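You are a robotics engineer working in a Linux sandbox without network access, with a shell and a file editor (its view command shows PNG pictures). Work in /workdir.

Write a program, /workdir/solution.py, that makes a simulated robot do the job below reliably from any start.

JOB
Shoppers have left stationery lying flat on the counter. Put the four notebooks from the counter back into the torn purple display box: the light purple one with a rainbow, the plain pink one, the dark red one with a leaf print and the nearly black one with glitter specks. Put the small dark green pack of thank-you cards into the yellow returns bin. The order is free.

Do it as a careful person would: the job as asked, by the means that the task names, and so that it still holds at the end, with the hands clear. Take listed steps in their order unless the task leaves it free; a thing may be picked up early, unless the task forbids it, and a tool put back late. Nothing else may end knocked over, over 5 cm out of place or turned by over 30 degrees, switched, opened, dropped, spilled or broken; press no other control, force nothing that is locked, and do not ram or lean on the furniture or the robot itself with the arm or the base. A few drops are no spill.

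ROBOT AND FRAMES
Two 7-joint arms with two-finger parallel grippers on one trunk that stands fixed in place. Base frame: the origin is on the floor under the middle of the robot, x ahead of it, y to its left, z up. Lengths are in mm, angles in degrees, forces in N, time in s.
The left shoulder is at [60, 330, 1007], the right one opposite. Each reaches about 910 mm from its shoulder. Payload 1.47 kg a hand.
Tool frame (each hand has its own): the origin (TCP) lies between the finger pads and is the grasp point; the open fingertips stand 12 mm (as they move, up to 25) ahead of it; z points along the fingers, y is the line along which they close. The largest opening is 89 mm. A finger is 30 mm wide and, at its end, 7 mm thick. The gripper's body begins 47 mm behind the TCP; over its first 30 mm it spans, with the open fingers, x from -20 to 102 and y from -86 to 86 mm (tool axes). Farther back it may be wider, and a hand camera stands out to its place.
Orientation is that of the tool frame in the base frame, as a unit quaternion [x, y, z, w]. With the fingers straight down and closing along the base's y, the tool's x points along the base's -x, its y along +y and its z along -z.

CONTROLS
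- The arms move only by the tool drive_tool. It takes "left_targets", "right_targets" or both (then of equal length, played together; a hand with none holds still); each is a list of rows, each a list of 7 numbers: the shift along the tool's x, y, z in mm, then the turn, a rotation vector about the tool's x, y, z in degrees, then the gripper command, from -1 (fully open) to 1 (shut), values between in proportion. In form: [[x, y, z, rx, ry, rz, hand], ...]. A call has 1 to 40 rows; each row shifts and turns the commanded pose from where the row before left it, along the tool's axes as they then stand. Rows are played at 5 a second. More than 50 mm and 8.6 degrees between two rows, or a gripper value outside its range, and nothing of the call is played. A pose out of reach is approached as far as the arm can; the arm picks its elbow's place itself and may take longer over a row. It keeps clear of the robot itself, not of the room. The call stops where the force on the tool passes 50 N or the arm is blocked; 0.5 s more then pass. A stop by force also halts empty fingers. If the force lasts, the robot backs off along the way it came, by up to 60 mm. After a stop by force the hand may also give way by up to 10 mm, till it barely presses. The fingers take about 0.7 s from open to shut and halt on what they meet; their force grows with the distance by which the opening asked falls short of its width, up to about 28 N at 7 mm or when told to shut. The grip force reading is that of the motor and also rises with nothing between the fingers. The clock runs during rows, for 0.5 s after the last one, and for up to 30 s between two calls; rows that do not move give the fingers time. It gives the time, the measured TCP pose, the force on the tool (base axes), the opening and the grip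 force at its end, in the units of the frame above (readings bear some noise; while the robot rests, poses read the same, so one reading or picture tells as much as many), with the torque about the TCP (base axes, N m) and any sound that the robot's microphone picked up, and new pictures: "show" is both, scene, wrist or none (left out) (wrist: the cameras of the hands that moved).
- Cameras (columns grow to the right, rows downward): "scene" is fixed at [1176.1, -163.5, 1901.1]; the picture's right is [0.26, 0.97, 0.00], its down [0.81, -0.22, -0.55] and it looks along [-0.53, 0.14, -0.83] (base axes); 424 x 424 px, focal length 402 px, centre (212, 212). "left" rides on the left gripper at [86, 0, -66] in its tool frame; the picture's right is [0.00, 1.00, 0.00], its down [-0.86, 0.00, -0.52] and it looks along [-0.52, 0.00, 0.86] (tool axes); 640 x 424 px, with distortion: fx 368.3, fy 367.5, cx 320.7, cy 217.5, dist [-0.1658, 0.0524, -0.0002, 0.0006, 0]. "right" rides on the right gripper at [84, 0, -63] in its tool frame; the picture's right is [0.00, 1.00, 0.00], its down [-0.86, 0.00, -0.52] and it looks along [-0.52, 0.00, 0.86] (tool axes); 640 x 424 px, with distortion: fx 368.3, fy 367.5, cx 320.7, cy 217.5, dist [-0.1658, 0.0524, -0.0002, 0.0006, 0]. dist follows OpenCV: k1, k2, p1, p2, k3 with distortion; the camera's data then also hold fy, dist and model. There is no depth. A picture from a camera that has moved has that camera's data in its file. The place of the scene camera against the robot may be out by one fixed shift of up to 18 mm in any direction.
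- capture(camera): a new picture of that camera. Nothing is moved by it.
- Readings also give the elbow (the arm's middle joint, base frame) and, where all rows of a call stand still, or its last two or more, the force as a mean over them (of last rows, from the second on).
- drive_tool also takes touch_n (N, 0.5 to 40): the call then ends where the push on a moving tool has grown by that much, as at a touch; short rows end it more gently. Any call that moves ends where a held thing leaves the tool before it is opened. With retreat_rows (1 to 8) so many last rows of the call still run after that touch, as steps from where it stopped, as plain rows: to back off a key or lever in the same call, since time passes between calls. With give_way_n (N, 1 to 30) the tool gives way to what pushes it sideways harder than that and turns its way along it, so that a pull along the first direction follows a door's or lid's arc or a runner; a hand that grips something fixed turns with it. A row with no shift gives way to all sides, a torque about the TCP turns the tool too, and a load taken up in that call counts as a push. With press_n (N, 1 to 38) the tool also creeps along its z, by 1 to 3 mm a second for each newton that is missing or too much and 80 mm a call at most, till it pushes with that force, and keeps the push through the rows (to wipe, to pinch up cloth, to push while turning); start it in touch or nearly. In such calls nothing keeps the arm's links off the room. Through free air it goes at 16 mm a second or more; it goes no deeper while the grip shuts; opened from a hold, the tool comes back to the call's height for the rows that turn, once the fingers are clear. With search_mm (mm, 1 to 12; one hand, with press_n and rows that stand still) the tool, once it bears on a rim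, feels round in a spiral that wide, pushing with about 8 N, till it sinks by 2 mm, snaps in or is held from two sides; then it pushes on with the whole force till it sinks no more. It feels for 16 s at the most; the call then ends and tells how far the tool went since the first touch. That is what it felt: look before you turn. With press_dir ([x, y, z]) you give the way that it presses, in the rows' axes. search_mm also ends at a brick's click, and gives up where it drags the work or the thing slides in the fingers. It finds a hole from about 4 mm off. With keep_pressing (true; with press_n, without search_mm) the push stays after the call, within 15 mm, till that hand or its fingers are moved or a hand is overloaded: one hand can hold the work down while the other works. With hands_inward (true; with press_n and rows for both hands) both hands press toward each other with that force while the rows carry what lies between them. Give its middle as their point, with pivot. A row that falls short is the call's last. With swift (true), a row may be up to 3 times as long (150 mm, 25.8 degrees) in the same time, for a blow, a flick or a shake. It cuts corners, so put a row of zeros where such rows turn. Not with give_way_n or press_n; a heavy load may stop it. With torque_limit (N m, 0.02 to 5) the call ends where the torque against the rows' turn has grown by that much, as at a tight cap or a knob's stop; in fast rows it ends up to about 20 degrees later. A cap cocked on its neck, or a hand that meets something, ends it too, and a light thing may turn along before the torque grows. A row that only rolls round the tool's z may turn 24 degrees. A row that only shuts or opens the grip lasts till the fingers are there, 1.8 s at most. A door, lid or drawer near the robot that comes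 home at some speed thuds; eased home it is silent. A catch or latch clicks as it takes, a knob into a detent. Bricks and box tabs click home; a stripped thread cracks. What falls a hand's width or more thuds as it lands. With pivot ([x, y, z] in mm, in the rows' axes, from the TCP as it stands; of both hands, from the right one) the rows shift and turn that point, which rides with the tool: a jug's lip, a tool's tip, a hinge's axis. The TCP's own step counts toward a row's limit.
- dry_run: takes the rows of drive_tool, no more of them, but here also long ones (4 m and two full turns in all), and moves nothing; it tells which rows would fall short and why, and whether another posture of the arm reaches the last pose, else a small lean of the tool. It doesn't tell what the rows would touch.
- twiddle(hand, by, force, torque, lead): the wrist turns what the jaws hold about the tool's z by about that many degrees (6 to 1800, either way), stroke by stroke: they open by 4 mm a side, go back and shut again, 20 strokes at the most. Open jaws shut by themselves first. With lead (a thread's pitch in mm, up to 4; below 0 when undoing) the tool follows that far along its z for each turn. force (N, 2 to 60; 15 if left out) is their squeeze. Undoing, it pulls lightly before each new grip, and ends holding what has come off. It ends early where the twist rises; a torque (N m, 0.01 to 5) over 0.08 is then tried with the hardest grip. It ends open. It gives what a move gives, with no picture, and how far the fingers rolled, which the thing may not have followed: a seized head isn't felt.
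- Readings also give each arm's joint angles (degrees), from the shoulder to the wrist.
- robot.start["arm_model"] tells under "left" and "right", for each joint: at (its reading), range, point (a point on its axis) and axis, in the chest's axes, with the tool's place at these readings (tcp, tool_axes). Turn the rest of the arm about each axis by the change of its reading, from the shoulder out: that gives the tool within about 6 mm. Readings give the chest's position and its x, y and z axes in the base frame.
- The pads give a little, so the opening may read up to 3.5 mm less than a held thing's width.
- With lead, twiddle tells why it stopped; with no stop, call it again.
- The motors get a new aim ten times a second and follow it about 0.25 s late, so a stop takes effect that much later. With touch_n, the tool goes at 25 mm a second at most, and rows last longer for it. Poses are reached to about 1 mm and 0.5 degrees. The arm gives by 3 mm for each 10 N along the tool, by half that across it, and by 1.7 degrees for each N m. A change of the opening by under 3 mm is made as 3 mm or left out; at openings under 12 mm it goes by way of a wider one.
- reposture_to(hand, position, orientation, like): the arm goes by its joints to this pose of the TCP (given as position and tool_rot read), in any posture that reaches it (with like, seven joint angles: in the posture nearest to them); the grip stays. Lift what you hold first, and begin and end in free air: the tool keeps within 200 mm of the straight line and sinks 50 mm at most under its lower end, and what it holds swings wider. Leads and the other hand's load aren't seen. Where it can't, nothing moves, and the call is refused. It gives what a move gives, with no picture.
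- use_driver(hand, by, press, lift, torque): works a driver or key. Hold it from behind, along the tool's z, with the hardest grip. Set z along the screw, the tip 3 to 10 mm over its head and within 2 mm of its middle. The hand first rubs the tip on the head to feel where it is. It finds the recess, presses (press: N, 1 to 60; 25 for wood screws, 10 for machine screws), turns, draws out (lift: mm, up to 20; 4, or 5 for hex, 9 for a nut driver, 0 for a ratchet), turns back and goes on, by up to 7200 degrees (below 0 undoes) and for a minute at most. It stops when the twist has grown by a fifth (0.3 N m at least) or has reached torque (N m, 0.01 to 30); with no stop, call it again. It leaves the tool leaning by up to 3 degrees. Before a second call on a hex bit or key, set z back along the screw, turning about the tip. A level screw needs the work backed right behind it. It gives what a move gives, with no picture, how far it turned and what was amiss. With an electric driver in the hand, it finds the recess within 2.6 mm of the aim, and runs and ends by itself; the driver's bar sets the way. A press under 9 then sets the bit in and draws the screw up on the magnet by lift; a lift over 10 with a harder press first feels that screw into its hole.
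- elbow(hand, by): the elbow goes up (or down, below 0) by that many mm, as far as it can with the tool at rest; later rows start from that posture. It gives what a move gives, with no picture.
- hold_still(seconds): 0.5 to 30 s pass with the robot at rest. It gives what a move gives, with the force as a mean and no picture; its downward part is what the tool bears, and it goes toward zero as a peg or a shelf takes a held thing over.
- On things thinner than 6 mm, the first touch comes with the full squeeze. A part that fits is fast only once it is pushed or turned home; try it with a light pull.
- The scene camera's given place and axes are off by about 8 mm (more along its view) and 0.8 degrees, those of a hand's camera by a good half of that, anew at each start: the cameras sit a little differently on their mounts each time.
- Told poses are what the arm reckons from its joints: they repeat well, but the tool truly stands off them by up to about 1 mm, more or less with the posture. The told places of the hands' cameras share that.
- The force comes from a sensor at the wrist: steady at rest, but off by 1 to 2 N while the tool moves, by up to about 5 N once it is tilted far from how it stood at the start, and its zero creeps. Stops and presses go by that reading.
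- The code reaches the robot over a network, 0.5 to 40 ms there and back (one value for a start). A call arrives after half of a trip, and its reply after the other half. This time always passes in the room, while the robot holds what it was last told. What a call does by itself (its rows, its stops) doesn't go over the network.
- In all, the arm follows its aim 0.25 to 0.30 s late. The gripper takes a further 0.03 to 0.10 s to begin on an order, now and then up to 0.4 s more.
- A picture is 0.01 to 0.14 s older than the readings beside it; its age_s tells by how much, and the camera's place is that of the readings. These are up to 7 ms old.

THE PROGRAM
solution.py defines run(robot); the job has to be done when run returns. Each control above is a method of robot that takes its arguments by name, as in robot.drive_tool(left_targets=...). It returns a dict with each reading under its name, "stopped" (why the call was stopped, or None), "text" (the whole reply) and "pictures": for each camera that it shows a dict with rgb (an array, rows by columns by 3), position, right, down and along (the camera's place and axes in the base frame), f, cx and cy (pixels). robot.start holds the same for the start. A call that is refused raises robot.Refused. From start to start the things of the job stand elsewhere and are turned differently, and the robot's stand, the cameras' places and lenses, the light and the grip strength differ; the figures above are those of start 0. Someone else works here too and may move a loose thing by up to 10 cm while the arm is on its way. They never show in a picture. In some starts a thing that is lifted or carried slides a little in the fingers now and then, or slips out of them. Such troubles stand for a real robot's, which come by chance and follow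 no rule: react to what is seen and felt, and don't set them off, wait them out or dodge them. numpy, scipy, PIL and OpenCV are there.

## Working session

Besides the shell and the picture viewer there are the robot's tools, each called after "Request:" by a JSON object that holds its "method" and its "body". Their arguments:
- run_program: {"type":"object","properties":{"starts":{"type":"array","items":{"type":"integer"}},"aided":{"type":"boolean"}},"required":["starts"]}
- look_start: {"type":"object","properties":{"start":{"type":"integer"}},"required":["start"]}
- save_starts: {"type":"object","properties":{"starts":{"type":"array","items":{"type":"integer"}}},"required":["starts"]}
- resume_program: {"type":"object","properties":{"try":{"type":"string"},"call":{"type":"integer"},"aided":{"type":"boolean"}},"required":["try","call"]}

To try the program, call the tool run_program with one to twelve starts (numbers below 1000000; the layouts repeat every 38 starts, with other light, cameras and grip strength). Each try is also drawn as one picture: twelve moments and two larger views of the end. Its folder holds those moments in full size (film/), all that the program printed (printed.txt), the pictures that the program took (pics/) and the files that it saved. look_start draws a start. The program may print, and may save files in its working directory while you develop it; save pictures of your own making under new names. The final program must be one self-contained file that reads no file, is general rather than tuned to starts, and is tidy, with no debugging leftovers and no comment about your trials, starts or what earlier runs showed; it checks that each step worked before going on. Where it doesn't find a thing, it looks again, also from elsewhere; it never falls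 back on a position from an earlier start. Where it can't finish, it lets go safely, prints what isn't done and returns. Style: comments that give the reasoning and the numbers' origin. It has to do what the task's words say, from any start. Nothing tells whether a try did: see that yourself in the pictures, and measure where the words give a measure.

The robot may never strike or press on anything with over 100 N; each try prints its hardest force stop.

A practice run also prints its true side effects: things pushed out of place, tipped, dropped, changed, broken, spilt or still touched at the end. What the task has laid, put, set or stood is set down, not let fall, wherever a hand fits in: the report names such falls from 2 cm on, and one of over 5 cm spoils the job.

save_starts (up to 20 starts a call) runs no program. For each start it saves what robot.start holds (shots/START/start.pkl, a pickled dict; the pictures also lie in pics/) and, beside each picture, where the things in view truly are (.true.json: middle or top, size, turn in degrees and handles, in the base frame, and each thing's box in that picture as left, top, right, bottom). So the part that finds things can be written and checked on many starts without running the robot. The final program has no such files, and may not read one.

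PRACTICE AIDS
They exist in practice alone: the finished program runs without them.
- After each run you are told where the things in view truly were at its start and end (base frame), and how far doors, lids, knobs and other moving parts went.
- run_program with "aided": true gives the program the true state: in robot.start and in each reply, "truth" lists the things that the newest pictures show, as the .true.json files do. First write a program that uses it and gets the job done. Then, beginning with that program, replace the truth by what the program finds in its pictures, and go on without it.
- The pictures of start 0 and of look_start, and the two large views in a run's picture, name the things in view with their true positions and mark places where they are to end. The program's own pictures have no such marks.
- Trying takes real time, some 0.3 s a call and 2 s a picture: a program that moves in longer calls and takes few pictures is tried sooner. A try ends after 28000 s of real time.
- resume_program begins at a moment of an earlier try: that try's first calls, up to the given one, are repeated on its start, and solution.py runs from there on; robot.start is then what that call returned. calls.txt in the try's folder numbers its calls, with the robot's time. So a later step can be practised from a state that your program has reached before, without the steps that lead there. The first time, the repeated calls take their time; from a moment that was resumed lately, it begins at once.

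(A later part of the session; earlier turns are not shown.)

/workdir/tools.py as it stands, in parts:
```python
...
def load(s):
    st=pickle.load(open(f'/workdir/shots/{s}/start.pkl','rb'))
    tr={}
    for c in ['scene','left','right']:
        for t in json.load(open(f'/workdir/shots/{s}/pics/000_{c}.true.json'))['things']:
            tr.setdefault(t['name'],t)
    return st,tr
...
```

View /workdir/start0/pics/000_scene.png

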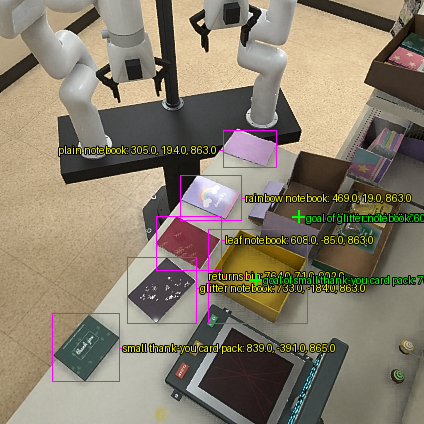

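```bash
cd /workdir && ls runs runs/* | head -80 && cat solution.py && cat exp/room.py && cat exp/ktest.py
```

```text
runs:
002_start1
004_start9
005_start9
006_start9

runs/002_start1:
pics

runs/004_start9:
calls.txt
film
film.png
pics
printed.txt
solution.py

runs/005_start9:
calls.txt
film
film.png
pics
printed.txt
solution.py

runs/006_start9:
calls.txt
film
film.png
pics
printed.txt
solution.py
"""Tidy a shop counter: four notebooks into their display box, a card pack into the returns bin.

Each of the five things is wider than the jaws open, so each is handled the way a person takes
a card off a table: slid by its cover till one end overhangs the counter's front edge, and
pinched there by its faces. A notebook is then stood in the box, leaning on a side wall; the
pack is laid flat in the bin. Every step starts from a fresh picture and is checked afterwards.

Lengths are in mm, angles in degrees, forces in N. A "place" is (x, y, yaw) on the counter.
"""
import itertools
from dataclasses import dataclass

import cv2
import numpy as np
from scipy import ndimage
from scipy.spatial.transform import Rotation

HANDS = ("left", "right")
UP = np.array([0.0, 0.0, 1.0])
TOP = 860.0  # height of the counter top


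@dataclass(frozen=True)
class Flat:
    """A thing to put away. Its own x runs along its length."""
    name: str
    colour: str
    length: float
    width: float
    thick: float
    home: str


FLATS = (
    Flat("rainbow notebook", "lilac", 152, 108, 7, "box"),
    Flat("pink notebook", "pink", 152, 108, 7, "box"),
    Flat("leaf notebook", "red", 152, 108, 7, "box"),
    Flat("glitter notebook", "plum", 152, 108, 7, "box"),
    Flat("card pack", "green", 125, 105, 9.5, "bin"),
)

# The display box, measured from pictures. Its own x points from the torn front to the back
# wall; the side walls slope down to the front, where only a strip is left on either side.
BOX_X, BOX_Y = 77.0, 128.0  # half sizes, outside
BOX_BACK, BOX_FRONT = 167.0, 141.0  # heights
BOX_GAP = 85.0  # half width of the torn opening
FLAP_REACH, FLAP_HIGH = 140.0, 27.0  # the torn flap lies on the counter before the opening
# The returns bin; its own x runs along its length.
BIN_X, BIN_Y, BIN_HIGH = 100.0, 85.0, 85.0
WALL = 3.0  # thickness of the walls and floors of both


class Trouble(Exception):
    """A step did not go as planned; the job carries on from a fresh look."""


# ---------------------------------------------------------------------------------- geometry

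def unit(v):
    v = np.asarray(v, float)
    return v / np.linalg.norm(v)


def turn(axis, angle):
    return Rotation.from_rotvec(unit(axis) * np.radians(angle)).as_matrix()


def heading(yaw):
    return np.array([np.cos(np.radians(yaw)), np.sin(np.radians(yaw)), 0.0])


def bearing(v):
    return np.degrees(np.arctan2(v[1], v[0]))


def wrap(angle, period=360.0):
    return (angle + period / 2) % period - period / 2


def axes(z, x):
    """The tool orientation with the fingers along z and the camera toward x."""
    z = unit(z)
    x = unit(x - z * np.dot(x, z))
    return np.column_stack([x, np.cross(z, x), z])


def from_place(place, points):
    """Points given in a place's own frame, in the base frame; a height is left as it is."""
    out = np.array(points, float)
    c, s = np.cos(np.radians(place[2])), np.sin(np.radians(place[2]))
    x, y = out[..., 0].copy(), out[..., 1].copy()
    out[..., 0], out[..., 1] = place[0] + c * x - s * y, place[1] + s * x + c * y
    return out


def into_place(place, points):
    out = np.array(points, float)
    out[..., :2] -= place[:2]
    return from_place((0, 0, -place[2]), out)


def lattice(*ranges):
    return np.stack(np.meshgrid(*ranges, indexing="ij"), -1).reshape(-1, len(ranges))


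def ramp(value, zero, one):
    return np.clip((value - zero) / (one - zero), 0, 1)


def climb(score, start, steps, rounds):
    """Pattern search for the highest score; the steps are halved each round."""
    best, top = np.array(start, float), score(np.array(start, float))
    steps = np.array(steps, float)
    for _ in range(rounds):
        for _ in range(25):
            before = top
            for move in np.concatenate([np.diag(steps), -np.diag(steps)]):
                value = score(best + move)
                if value > top:
                    best, top = best + move, value
            if top == before:
                break
        steps /= 2
    return best, top


# -------------------------------------------------------------------------------- kinematics

def skew(v):
    return np.array([[0, -v[2], v[1]], [v[2], 0, -v[0]], [-v[1], v[0], 0]])


class Arm:
    """Forward and inverse kinematics of one arm, for many postures at once (rows of q)."""

    def __init__(self, model, chest):
        self.at = np.array(model["at"], float)
        self.low, self.high = np.array(model["range"], float).T
        self.points = np.array(model["point"], float) + chest
        self.axes = np.array([unit(a) for a in model["axis"]])
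        self.tcp = np.array(model["tcp"], float) + chest
        self.tool = Rotation.from_matrix(np.array(model["tool_axes"]).T).as_matrix()
        self.shoulder = self.points[1]

        # Spheres that cover the links: (link, centre, radius). The housings of the shoulder,
        # elbow and wrist stand out sideways along their joints' axes.
        _, shoulder, upper, elbow, _, wrist, flange = self.points
        forearm = elbow + (wrist - elbow) - self.axes[4] * np.dot(wrist - elbow, self.axes[4])
        spheres = [(2, shoulder + (upper - shoulder) * t, 60) for t in (0.3, 0.55, 0.8)]
        spheres += [(4, forearm + (wrist - forearm) * t, 52) for t in (0, 0.2, 0.4, 0.6, 0.8)]
        for side in (-1, 1):
            spheres += [(1, shoulder + side * 55 * self.axes[1], 62),
                        (3, elbow + side * 45 * self.axes[3], 58),
                        (4, wrist + side * 45 * self.axes[5], 48)]
        spheres += [(5, flange - self.tool[:, 2] * d, 46) for d in (10, 55, 100)]
        self.links, self.centres, self.radii = (np.array(column) for column in zip(*spheres))

    def frames(self, q):
        """The motion (rotation, shift) of each link since the model's own posture."""
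        angles = np.radians(np.atleast_2d(q) - self.at)
        rot, shift = np.tile(np.eye(3), (len(angles), 1, 1)), np.zeros((len(angles), 3))
        rots, shifts = [], []
        for angle, axis, point in zip(angles.T, self.axes, self.points):
            k = skew(axis)
            moved = rot @ (np.eye(3) + np.sin(angle)[:, None, None] * k
                           + (1 - np.cos(angle))[:, None, None] * (k @ k))
            rot, shift = moved, shift + rot @ point - moved @ point
            rots.append(rot)
            shifts.append(shift)
        return np.stack(rots, 1), np.stack(shifts, 1)

    def pose(self, q):
        rots, shifts = self.frames(q)
        return rots[:, 6] @ self.tcp + shifts[:, 6], rots[:, 6] @ self.tool

    def spheres(self, q):
        rots, shifts = self.frames(q)
        return np.einsum("nkij,kj->nki", rots[:, self.links], self.centres) + shifts[:, self.links]

    def solve(self, q, position, rotation, rounds):
        """Damped least squares from q. Returns the postures and what they miss by, in mm."""
        lever = 200.0  # mm of position that a radian of orientation counts for
        q = np.array(q, float)
        middle, half = (self.high + self.low) / 2, (self.high - self.low) / 2
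        for i in range(rounds + 1):
            rots, shifts = self.frames(q)
            tcp = rots[:, 6] @ self.tcp + shifts[:, 6]
            twist = Rotation.from_matrix(rotation @ (rots[:, 6] @ self.tool).transpose(0, 2, 1))
            error = np.concatenate([position - tcp, twist.as_rotvec() * lever], 1)
            if i == rounds:
                return q, np.linalg.norm(error, axis=1)
            joint_axes = np.einsum("nkij,kj->nki", rots, self.axes)
            joints = np.einsum("nkij,kj->nki", rots, self.points) + shifts
            jac = np.concatenate([np.cross(joint_axes, tcp[:, None] - joints), joint_axes * lever], 2)
            jac = jac.transpose(0, 2, 1)
            inverse = np.linalg.solve(jac @ jac.transpose(0, 2, 1) + 60 * np.eye(6), jac).transpose(0, 2, 1)
            # The spare seventh freedom is spent on keeping the joints off their stops.
            drift = -0.12 * ((q - middle) / half) ** 9 * (i < rounds - 1)
            error = error - np.einsum("nij,nj->ni", jac, drift)
            step = np.degrees(drift + np.einsum("nij,nj->ni", inverse, error))
            step *= np.minimum(1, 25 / np.maximum(abs(step).max(1, keepdims=True), 1e-9))
            q = np.clip(q + step, self.low + 2, self.high - 2)


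import numpy as np, cv2, time
from scipy.spatial.transform import Rotation as Rot
def unit(v): v=np.array(v,float); return v/np.linalg.norm(v)
def frame(z,x):
    z=unit(z); x=unit(np.array(x,float)-z*np.dot(x,z)); return np.column_stack([x,np.cross(z,x),z])
def rotv(v): return Rot.from_rotvec(np.radians(v)).as_matrix()
class Bot:
    def __init__(s,robot):
        s.r=robot; s.last=robot.start; s.g={'left':-1,'right':-1}; s.truth={}; s.note(robot.start)
    def note(s,rep):
        if 'left_position' in rep: s.last=rep
        for t in rep.get('truth',[]) or []: s.truth[t['name']]=t
        return rep
    def pose(s,h): return np.array(s.last[h+'_position']),Rot.from_quat(s.last[h+'_tool_rot']).as_matrix()
    def rows(s,h,poses,g=None,step=40,turn=7):
        p,R=s.pose(h); out=[]
        if g is not None: s.g[h]=g
        for p1,R1 in poses:
            p1=np.array(p1,float); R1=R if R1 is None else R1
            w=Rot.from_matrix(R.T@R1).as_rotvec(degrees=True)
            n=max(1,int(np.ceil(max(np.linalg.norm(p1-p)/step,np.linalg.norm(w)/turn))))
            d=(p1-p)/n
            for i in range(n):
                out.append([*map(float,R.T@d),*map(float,w/n),float(s.g[h])]); R=R@rotv(w/n)
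            p=p1
        return out
    def move(s,h,p,R=None,g=None,step=40,turn=7,quiet=False,**k):
        rows=s.rows(h,[(p,R)],g,step,turn)
        t=time.time()
        for i in range(0,len(rows),40):
            rep=s.note(s.r.drive_tool(**{h+'_targets':rows[i:i+40]},**k))
            if rep['stopped']: break
        if not quiet: s.show(h,'move %d rows %.1fs'%(len(rows),time.time()-t))
        return rep
    def show(s,h,tag=''):
        r=s.last; print(tag,'| t',r['clock'],'p',r[h+'_position'],'F',r[h+'_force'],'T',r[h+'_torque'],'gap',r[h+'_finger_gap'],r[h+'_grip_force'],'q',r[h+'_joint angles'],'stop',r['stopped'])
    def cap(s,c): return s.note(s.r.capture(camera=c))['pictures'][c]
DOWN=frame([0,0,-1],[-1,0,0])
def run(robot):
    np.set_printoptions(precision=1,suppress=True,linewidth=200)
    b=Bot(robot); st=robot.start
    A={h:Arm(st['arm_model'][h],st['chest position']) for h in HANDS}
    def rep(h,p,R,like):
        q,e=A[h].solve([like],np.array(p,float),R,40); t=time.time()
        try:
            b.note(robot.reposture_to(hand=h,position=list(map(float,p)),orientation=list(Rot.from_matrix(R).as_quat()),like=list(q[0])))
            print('wanted',q[0],e); b.show(h,'reposture %.1fs'%(time.time()-t))
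        except robot.Refused as ex: print('refused',ex,q,e)
    # hand photos: left hand down at (400,150,1100), right camera level
    b.move('left',[400,120,1100],frame([0,0,-1],[0,1,0]) @ np.eye(3)) if False else None
    b.move('left',[380,130,1080],frame([0,0,-1],[-0.2,1,0]))
    Rr=frame([0,np.cos(np.radians(31)),-np.sin(np.radians(31))],[0,0,-1])
    b.move('right',[380,-200,1180],frame([0,0,-1],[0,-1,0]))
    b.move('right',[380,-130,1180],Rr)
    for g in (-1,0.1,0.85):
        b.move('left',[380,130,1080],frame([0,0,-1],[0,1,0]),g=g); b.move('left',[380,130,1080],None); b.cap('right')
    b.move('left',[380,130,1080],frame([0,0,-1],[1,0,0])); b.cap('right')
    b.move('left',[380,130,950],frame([0,0,-1],[1,0,0])); b.cap('right')
    b.move('left',[380,250,1150],frame([0,0,-1],[1,0,0]))
    h='right'
    b.move(h,[400,-200,1100],frame([0,0,-1],[0,-1,0]))
    b.move(h,[553,-23,1000],DOWN,g=-0.5); b.move(h,[553,-23,895],DOWN)
    b.move(h,[553,-23,870],DOWN,touch_n=3,step=5)
    p,_=b.pose(h); b.move(h,[345,-23,p[2]],DOWN,press_n=7,step=15)
    b.move(h,[345,-23,1050],DOWN); b.cap(h); n=b.truth['leaf notebook']; print(n)
    b.move(h,[350,-450,1200],frame([0,0,-1],[0,-1,0]))
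    h='left'; d=heading(wrap(n['yaw']+90,180)); c=np.array(n['centre'][:2]+[864.0])
    R=frame(d,np.cross(UP,d)*-1); grip=c-d*(76-8)
    b.move(h,[380,250,1150],None,g=0.1)
    rep(h,grip-d*50+UP*120,R,[68.9,26.3,26.7,143.8,-89.3,101.9,78.]); b.cap('scene')
    b.move(h,grip-d*50,R); b.cap(h)
    b.move(h,grip,R,step=10,touch_n=4); b.cap(h); b.cap('scene')
    b.move(h,grip,R,g=1); print(b.last['text'])
    b.move(h,grip+UP*25,R,step=8); b.cap(h); print(b.truth['leaf notebook'])
    r=robot.hold_still(seconds=0.5); print(r['left_force'],r['left_torque'])
    b.move(h,grip+UP*60+[40,0,0],R); 
    R2=frame([0,0,-1],R[:,0])
    b.move(h,[450,0,1100],R2); b.cap('scene'); b.cap(h); print(b.truth['leaf notebook'])
    R3=frame([0,0,-1],[1,0,0])
    b.move(h,[450,260,1100],R3); b.cap(h)
    th=10; z=np.array([0,-np.sin(np.radians(th)),-np.cos(np.radians(th))]); R4=frame(z,[1,0,0])
    foot=np.array([661,260+125-48,863.])
    b.move(h,[480,270,1060],R3); b.move(h,[661,270,1060],R3); b.cap(h)
    b.move(h,foot-z*144+UP*20,R4); b.cap('scene')
    b.move(h,foot-z*144-UP*10,R4,step=5,touch_n=2); b.cap(h)
    b.move(h,b.pose(h)[0],None,g=0.6); b.cap(h); print(b.truth['leaf notebook'])
    b.move(h,b.pose(h)[0]-z*50,None,step=10); b.cap(h); print(b.truth['leaf notebook'])
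    b.move(h,b.pose(h)[0]+[-100,-50,60],None); robot.hold_still(seconds=30); b.cap(h); b.cap('scene'); print(b.truth['leaf notebook'])
import sys; sys.path.insert(0,'/workdir')
from tools import *
exec(open('src/a_base.py').read())
def trueC(tr):
    t=tr['torn display box']; p=np.array(t.get('top',t.get('centre'))[:2]); yaw=t['yaw']+90
    return np.array([*from_place((p[0],p[1],yaw),(-346,220)),yaw])
F={'counter':(0,760,-2000,0,820,860),'checker':(265,570,-862,-600,860,915),'display':(540,650,-860,-600,915,1150),'printer':(355,545,-1050,-910,860,965),
'tray':(435,600,-345,-35,860,922),'shelf':(330,800,12,900,860,1500),'peg':(640,800,-700,0,1080,1500)}
ims=[]
for s,c in [(31,'scene'),(14,'scene'),(9,'scene'),(7,'scene'),(21,'right'),(3,'right')]:
    st,tr=load(s); C=trueC(tr); cam=st['pictures'][c]; k=1.4
    im=cv2.resize(cam['rgb'],None,fx=k,fy=k,interpolation=cv2.INTER_CUBIC)
    for n,b in F.items():
        P=lattice(b[0:2],b[2:4],b[4:6]).astype(float)
        for i in range(8):
            for j in range(i):
                if (P[i]!=P[j]).sum()==1:
                    uv=project(cam,from_place(C,np.linspace(P[i],P[j],40)))*k
                    for a,d in zip(uv,uv[1:]):
                        if a[0]>-1000 and d[0]>-1000: cv2.line(im,tuple(a.astype(int)),tuple(d.astype(int)),(255,0,0),1)
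    ims.append(im)
save('tmp/a.png',np.vstack([np.hstack(ims[:3]),np.hstack([ims[3],ims[4],ims[5][:,:im.shape[0]*2-im.shape[1]]])]))
import sys,time; sys.path.insert(0,'/workdir')
from tools import load,save
exec(open('src/a_base.py').read()+open('src/c_kin.py').read())
np.set_printoptions(precision=1,suppress=True,linewidth=200)
st,_=load(9)
A={h:Arm(st['arm_model'][h],st['chest position']) for h in HANDS}
print(A['left'].pose(A['left'].at), st['left_position'])
print(A['right'].pose([5.2, 7.0, 36.5, 124.2, -5.6, 50.2, -174.5]),[415.2, -22.2, 886.4],Rotation.from_quat([-0.339, 0.941, -0.001, 0.001]).as_matrix())
print(A['left'].pose([78.7, -88.0, -25.2, 150.1, -81.9, 62.1, -130.0]),[399.0, 250.4, 1250.0])
rng=np.random.default_rng(0)
for h,p,z in [('left',[275,0,863],[1,0,0]),('left',[175,100,863],[1,0,0]),('right',[125,-600,863],[1,0,0]),('left',[330,15,863],[1,1,0])]:
  for side in (1,-1):
    a=A[h]; R=axes(z,np.cross(UP,z)*side)
    q0=rng.uniform(a.low,a.high,(200,7))*0.8
    t=time.time(); q,e=a.solve(q0,np.array(p),R,30); ok=e<2
    el=a.spheres(q)[:,11]
    m=np.minimum(q-a.low,a.high-q).min(1)
    print(h,p,side,ok.sum(),time.time()-t)
    for i in np.argsort(-np.where(ok,m+el[:,2]*0.1,-1e9))[:4]: print('   ',q[i],m[i].round(),el[i])
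```

```bash
cd /workdir && python3 -c "
from tools import *
np.set_printoptions(precision=2,suppress=True,linewidth=200)
st,tr=load(0)
for h in ('left','right'):
    m=st['arm_model'][h]
    for k,v in m.items(): print(h,k,np.array(v).tolist())
print([k for k in st])
print({k:(v if k!='rgb' else v.shape) for k,v in st['pictures']['left'].items()})
for n,t in tr.items(): print(n,t)
"; cat runs/006_start9/printed.txt | cut -c1-330 | tail -50; cat runs/006_start9/calls.txt | cut -c1-200| tail -20; ls runs/006_start9/pics | head
```

```text
left at [40.06, -10.27, 3.2, 73.18, 0.68, 117.05, -136.46]
left range [[-175.0, 175.0], [-116.0, 118.0], [-175.0, 175.0], [-3.0, 181.0], [-175.0, 175.0], [-95.0, 178.0], [-175.0, 175.0]]
left point [[60.0, 330.0, 0.0], [60.0, 330.0, 0.0], [20.0, 363.6, 288.3], [57.6, 328.2, 297.7], [252.7, 141.9, 522.5], [252.7, 141.9, 522.5], [307.8, 89.5, 425.5]]
left axis [[0.0, 0.0, -1.0], [0.6436, 0.7654, 0.0], [0.1364, -0.1147, -0.984], [0.6846, 0.7289, 0.0099], [-0.646, 0.6129, -0.4551], [0.6885, 0.7252, -0.0007], [0.0003, 0.0007, 1.0]]
left slides [False, False, False, False, False, False, False]
left tcp [307.7, 89.4, 275.7]
left tool_axes [[-1.0, -0.0005, 0.0003], [-0.0005, 1.0, -0.0007], [-0.0003, -0.0007, -1.0]]
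right at [64.24, -18.18, -23.96, 91.1, -7.57, 105.49, -140.69]
right range [[-175.0, 175.0], [-116.0, 118.0], [-175.0, 175.0], [-3.0, 181.0], [-175.0, 175.0], [-95.0, 178.0], [-175.0, 175.0]]
right point [[60.0, -330.0, 0.0], [60.0, -330.0, 0.0], [20.3, -412.3, 278.4], [59.3, -380.5, 293.3], [305.3, -192.3, 458.7], [305.3, -192.3, 458.7], [364.1, -144.1, 361.7]]
right axis [[0.0, 0.0, 1.0], [-0.9006, 0.4346, 0.0], [-0.1356, -0.281, 0.9501], [-0.6553, 0.7447, 0.1267], [0.7456, 0.6107, 0.2667], [-0.6336, 0.7737, -0.0003], [-0.0001, -0.0004, -1.0]]
right slides [False, False, False, False, False, False, False]
right tcp [364.0, -144.2, 211.9]
right tool_axes [[-1.0, -0.0001, 0.0001], [-0.0001, 1.0, -0.0004], [-0.0001, -0.0004, -1.0]]
['stopped', 'text', 'clock', 'left_position', 'left_tool_rot', 'left_force', 'left_torque', 'left_finger_gap', 'left_grip_force', 'left_joint angles', 'left_elbow', 'right_position', 'right_tool_rot', 'right_force', 'right_torque', 'right_finger_gap', 'right_grip_force', 'right_joint angles', 'right_elbow', 'chest position', 'chest axes', 'pictures', 'arm_model']
{'position': array([ 221.6,   89.9, 1348.3]), 'right': array([-0.,  1.,  0.]), 'down': array([0.86, 0.  , 0.52]), 'along': array([ 0.52,  0.  , -0.86]), 'f': 368.3, 'cx': 320.7, 'cy': 217.5, 'fy': 367.5, 'dist': array([-0.17,  0.05, -0.  ,  0.  ,  0.  ]), 'model': 'radial', 'age_s': 0.044, 'rgb': (424, 640, 3)}
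rainbow notebook {'name': 'rainbow notebook', 'centre': [469.0, 19.0, 863.0], 'size': [108.0, 152.0, 7.0], 'yaw': 139.0, 'tilt': 0, 'foot_top_z': [860.0, 867.0], 'box': [180, 175, 241, 220]}
torn display box {'name': 'torn display box', 'top': [602.0, 263.0, 863.0], 'size': [226.0, 130.0], 'yaw': -45.0}
plain notebook {'name': 'plain notebook', 'centre': [305.0, 194.0, 863.0], 'size': [108.0, 152.0, 7.0], 'yaw': -38.0, 'tilt': 0, 'foot_top_z': [860.0, 867.0], 'box': [223, 130, 276, 167]}
leaf notebook {'name': 'leaf notebook', 'centre': [608.0, -85.0, 863.0], 'size': [108.0, 152.0, 7.0], 'yaw': -45.0, 'tilt': 0, 'foot_top_z': [860.0, 867.0], 'box': [156, 216, 221, 270]}
glitter notebook {'name': 'glitter notebook', 'centre': [733.0, -184.0, 863.0], 'size': [108.0, 152.0, 7.0], 'yaw': 36.0, 'tilt': 0, 'foot_top_z': [860.0, 867.0], 'box': [127, 257, 196, 323]}
small thank-you card pack {'name': 'small thank-you card pack', 'centre': [839.0, -391.0, 865.0], 'size': [125.0, 105.0, 10.0], 'yaw': 132.0, 'tilt': 0, 'foot_top_z': [860.0, 869.0], 'box': [52, 313, 119, 381]}
returns bin {'name': 'returns bin', 'centre': [764.0, 71.0, 902.0], 'size': [170.0, 200.0, 85.0], 'yaw': -45.0, 'tilt': 0, 'foot_top_z': [860.0, 945.0], 'box': [208, 229, 307, 323]}
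move 13 rows 2.7s | t 23.4 p [553.2, -23.0, 1000.0] F [0.2, 0.0, 0.6] T [-0.01, 0.01, 0.01] gap 66.8 0.1 q [170.5, -85.6, -56.2, 78.3, -92.5, 123.9, -110.6] stop None
move 3 rows 1.3s | t 24.5 p [553.5, -22.6, 895.2] F [0.2, 0.0, 0.5] T [0.02, 0.06, 0.01] gap 66.8 0.0 q [163.7, -95.3, -64.6, 90.2, -96.1, 115.2, -108.6] stop None
move 6 rows 1.6s | t 25.8 p [553.3, -22.9, 886.5] F [0.0, -0.1, 0.6] T [0.03, 0.02, 0.01] gap 66.8 0.6 q [162.2, -93.3, -68.1, 90.8, -93.5, 111.9, -108.4] stop stopped in row 4 (right hand): the force on the tool changed by as much as was asked; the commanded pose now lies on the row's line, as far along as the tool got
move 14 rows 4.7s | t 29.1 p [345.8, -22.9, 886.3] F [2.0, 0.2, 5.8] T [0.06, -0.01, 0.04] gap 67.2 1.4 q [152.2, -94.2, -68.3, 127.4, -79.9, 109.7, -79.2] stop None
move 5 rows 1.9s | t 30.8 p [344.4, -22.3, 1047.0] F [0.1, -0.2, 0.4] T [0.03, 0.0, -0.01] gap 66.8 0.0 q [160.5, -79.1, -52.8, 108.9, -64.0, 120.0, -79.9] stop None
{'name': 'leaf notebook', 'centre': [346.0, -23.0, 863.0], 'size': [108.0, 152.0, 7.0], 'yaw': 77.0, 'tilt': 0, 'foot_top_z': [860.0, 867.0]}
move 13 rows 3.4s | t 34.0 p [348.2, -373.6, 1172.8] F [0.0, 0.3, 0.1] T [-0.04, 0.01, 0.01] gap 66.8 0.0 q [133.0, -84.5, -17.6, 99.2, -51.1, 157.1, -171.2] stop None
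move 4 rows 1.1s | t 35.3 p [380.5, 142.8, 1087.3] F [-0.5, 0.0, 0.0] T [-0.02, -0.08, -0.02] gap 39.6 0.0 q [172.2, -98.5, -23.1, 106.7, -73.0, 155.9, -175.5] stop None
wanted [ 68.3 -12.6  35.6 159.6 -86.   83.9  59.1] [0.]
reposture 4.7s | t 40.6 p [231.0, 3.3, 983.5] F [-0.1, 0.4, 0.3] T [0.0, 0.04, -0.08] gap 39.6 0.1 q [67.9, -12.3, 36.1, 159.6, -86.2, 84.1, 59.1] stop None
move 3 rows 1.0s | t 41.7 p [230.4, 3.6, 864.3] F [-0.2, -0.1, 0.4] T [0.01, 0.07, 0.03] gap 39.6 0.1 q [68.4, 23.3, 35.0, 153.0, -93.5, 103.0, 82.1] stop None
move 6 rows 2.2s | t 44.3 p [280.3, -7.5, 863.9] F [-0.4, 0.1, 0.0] T [-0.01, 0.0, -0.01] gap 39.6 0.0 q [62.8, 21.5, 29.9, 152.9, -103.3, 98.1, 79.6] stop None
move 1 rows 1.4s | t 45.6 p [278.8, -8.2, 863.6] F [0.2, -0.3, 0.3] T [0.0, 0.08, 0.02] gap 7.2 28.1 q [63.1, 22.0, 29.8, 153.0, -103.7, 98.7, 79.9] stop None
clock: 45.6
left_position: [278.8, -8.2, 863.6]
left_tool_rot: [-0.438, 0.555, -0.554, 0.44]
left_force: [0.2, -0.3, 0.3]
left_torque: [0.0, 0.08, 0.02]
left_finger_gap: 7.2
left_grip_force: 28.1
left_joint angles: [63.1, 22.0, 29.8, 153.0, -103.7, 98.7, 79.9]
left_elbow: [104.9, 183.1, 1262.0]
right_position: [348.7, -373.2, 1172.8]
right_tool_rot: [-0.603, 0.798, -0.002, 0.0]
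right_force: [0.2, 0.6, 0.2]
right_torque: [-0.09, 0.03, 0.0]
right_finger_gap: 66.8
right_grip_force: 0.0
right_joint angles: [133.3, -84.5, -17.6, 99.2, -51.3, 157.2, -171.5]
right_elbow: [268.0, -528.0, 1085.1]
left joints allow a turn about the tool's z of: [250.0, -90.0]
chest position: [-0.1, 0.1, 1007.1]
chest axes: [[1.0, 0.0, 0.0], [0.0, 1.0, 0.0], [0.0, 0.0, 1.0]]
move 4 rows 1.8s | t 46.9 p [279.8, -7.2, 889.0] F [0.2, 0.0, 0.1] T [0.03, 0.15, -0.03] gap 6.8 27.5 q [62.0, 15.1, 31.2, 154.7, -102.0, 95.2, 76.8] stop None
{'name': 'leaf notebook', 'centre': [347.0, -22.0, 889.0], 'size': [108.0, 152.0, 7.0], 'yaw': 78.0, 'tilt': 0, 'foot_top_z': [885.0, 893.0]}
[0.1, -0.1, -0.3] [0.02, 0.09, -0.01]
move 2 rows 1.2s | t 48.9 p [320.0, -7.6, 924.5] F [0.2, 0.2, -0.6] T [0.0, 0.03, -0.04] gap 6.8 27.4 q [56.5, 4.8, 27.9, 156.8, -108.7, 86.0, 71.2] stop None
move 13 rows 4.5s | t 52.2 p [450.0, 0.1, 1100.6] F [0.4, 0.2, -0.3] T [-0.04, 0.06, -0.01] gap 6.8 28.2 q [56.4, 7.2, -17.6, 86.8, 2.0, 86.1, -64.0] stop None
{'name': 'leaf notebook', 'centre': [451.0, 1.0, 1033.0], 'size': [108.0, 152.0, 7.0], 'yaw': 77.0, 'tilt': 90, 'foot_top_z': [956.0, 1109.0]}
move 15 rows 4.7s | t 55.7 p [450.5, 260.4, 1098.2] F [0.1, -0.3, -0.8] T [0.05, 0.03, -0.01] gap 6.8 27.5 q [40.6, -17.3, -25.5, 111.1, -7.2, 84.9, 16.5] stop None
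move 2 rows 1.4s | t 56.7 p [479.8, 271.0, 1060.7] F [0.2, -0.1, -0.4] T [0.01, 0.02, 0.0] gap 6.8 27.5 q [39.5, -12.3, -28.3, 112.9, -5.7, 78.1, 13.1] stop None
move 5 rows 3.1s | t 59.0 p [660.3, 269.0, 1061.8] F [0.1, -0.1, -0.8] T [0.01, 0.03, -0.01] gap 6.8 27.5 q [27.2, 30.7, -33.6, 64.2, 16.2, 89.3, -2.6] stop None
move 3 rows 2.5s | t 60.9 p [661.4, 362.3, 1022.7] F [0.0, -0.3, -0.9] T [0.05, 0.01, -0.01] gap 6.8 27.2 q [14.6, 30.1, -31.7, 71.2, 24.9, 85.5, -16.6] stop None
move 6 rows 2.6s | t 62.6 p [661.6, 361.7, 1005.6] F [-0.5, -0.8, 0.2] T [-0.01, -0.03, -0.03] gap 6.8 28.2 q [15.0, 29.8, -31.3, 74.3, 24.9, 82.6, -17.1] stop stopped in row 6 (left hand): the force on the tool changed by as much as was asked; the commanded pose now lies on the row's line, as far along as the tool got
move 1 rows 1.2s | t 63.5 p [661.9, 361.7, 1005.9] F [-0.2, -0.7, 0.2] T [0.0, -0.02, -0.01] gap 17.9 0.1 q [14.9, 30.0, -31.3, 74.0, 25.0, 82.8, -17.1] stop None
{'name': 'leaf notebook', 'centre': [660.0, 355.0, 938.0], 'size': [108.0, 152.0, 7.0], 'yaw': 179.0, 'tilt': 100, 'foot_top_z': [863.0, 1014.0]}
move 5 rows 1.8s | t 65.1 p [661.5, 370.4, 1054.8] F [-0.2, -0.1, 0.0] T [0.01, -0.02, -0.01] gap 17.9 0.0 q [11.5, 31.2, -30.8, 63.9, 25.0, 91.5, -16.0] stop None
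{'name': 'leaf notebook', 'centre': [660.0, 363.0, 937.0], 'size': [108.0, 152.0, 7.0], 'yaw': -179.0, 'tilt': 104, 'foot_top_z': [863.0, 1012.0]}
move 4 rows 1.2s | t 66.4 p [561.9, 319.8, 1114.8] F [0.5, -0.2, -0.2] T [0.0, 0.06, -0.01] gap 17.9 0.1 q [24.3, 6.6, -30.5, 86.1, 13.3, 89.2, -6.5] stop None
{'name': 'leaf notebook', 'centre': [660.0, 363.0, 937.0], 'size': [108.0, 152.0, 7.0], 'yaw': -179.0, 'tilt': 104, 'foot_top_z': [863.0, 1012.0]}
39 52.2 s drive_tool
40 52.2 s capture
41 52.2 s capture
42 55.7 s drive_tool
43 55.7 s capture
44 56.7 s drive_tool
45 59.0 s drive_tool
46 59.0 s capture
47 60.9 s drive_tool
48 60.9 s capture
49 62.6 s drive_tool
50 62.6 s capture
51 63.5 s drive_tool
52 63.5 s capture
53 65.1 s drive_tool
54 65.1 s capture
55 66.4 s drive_tool
56 96.9 s hold_still
57 96.9 s capture
58 96.9 s capture
000_left.json
000_left.png
000_right.json
000_right.png
000_scene.json
000_scene.png
007_right.json
007_right.png
011_right.json
011_right.png
```

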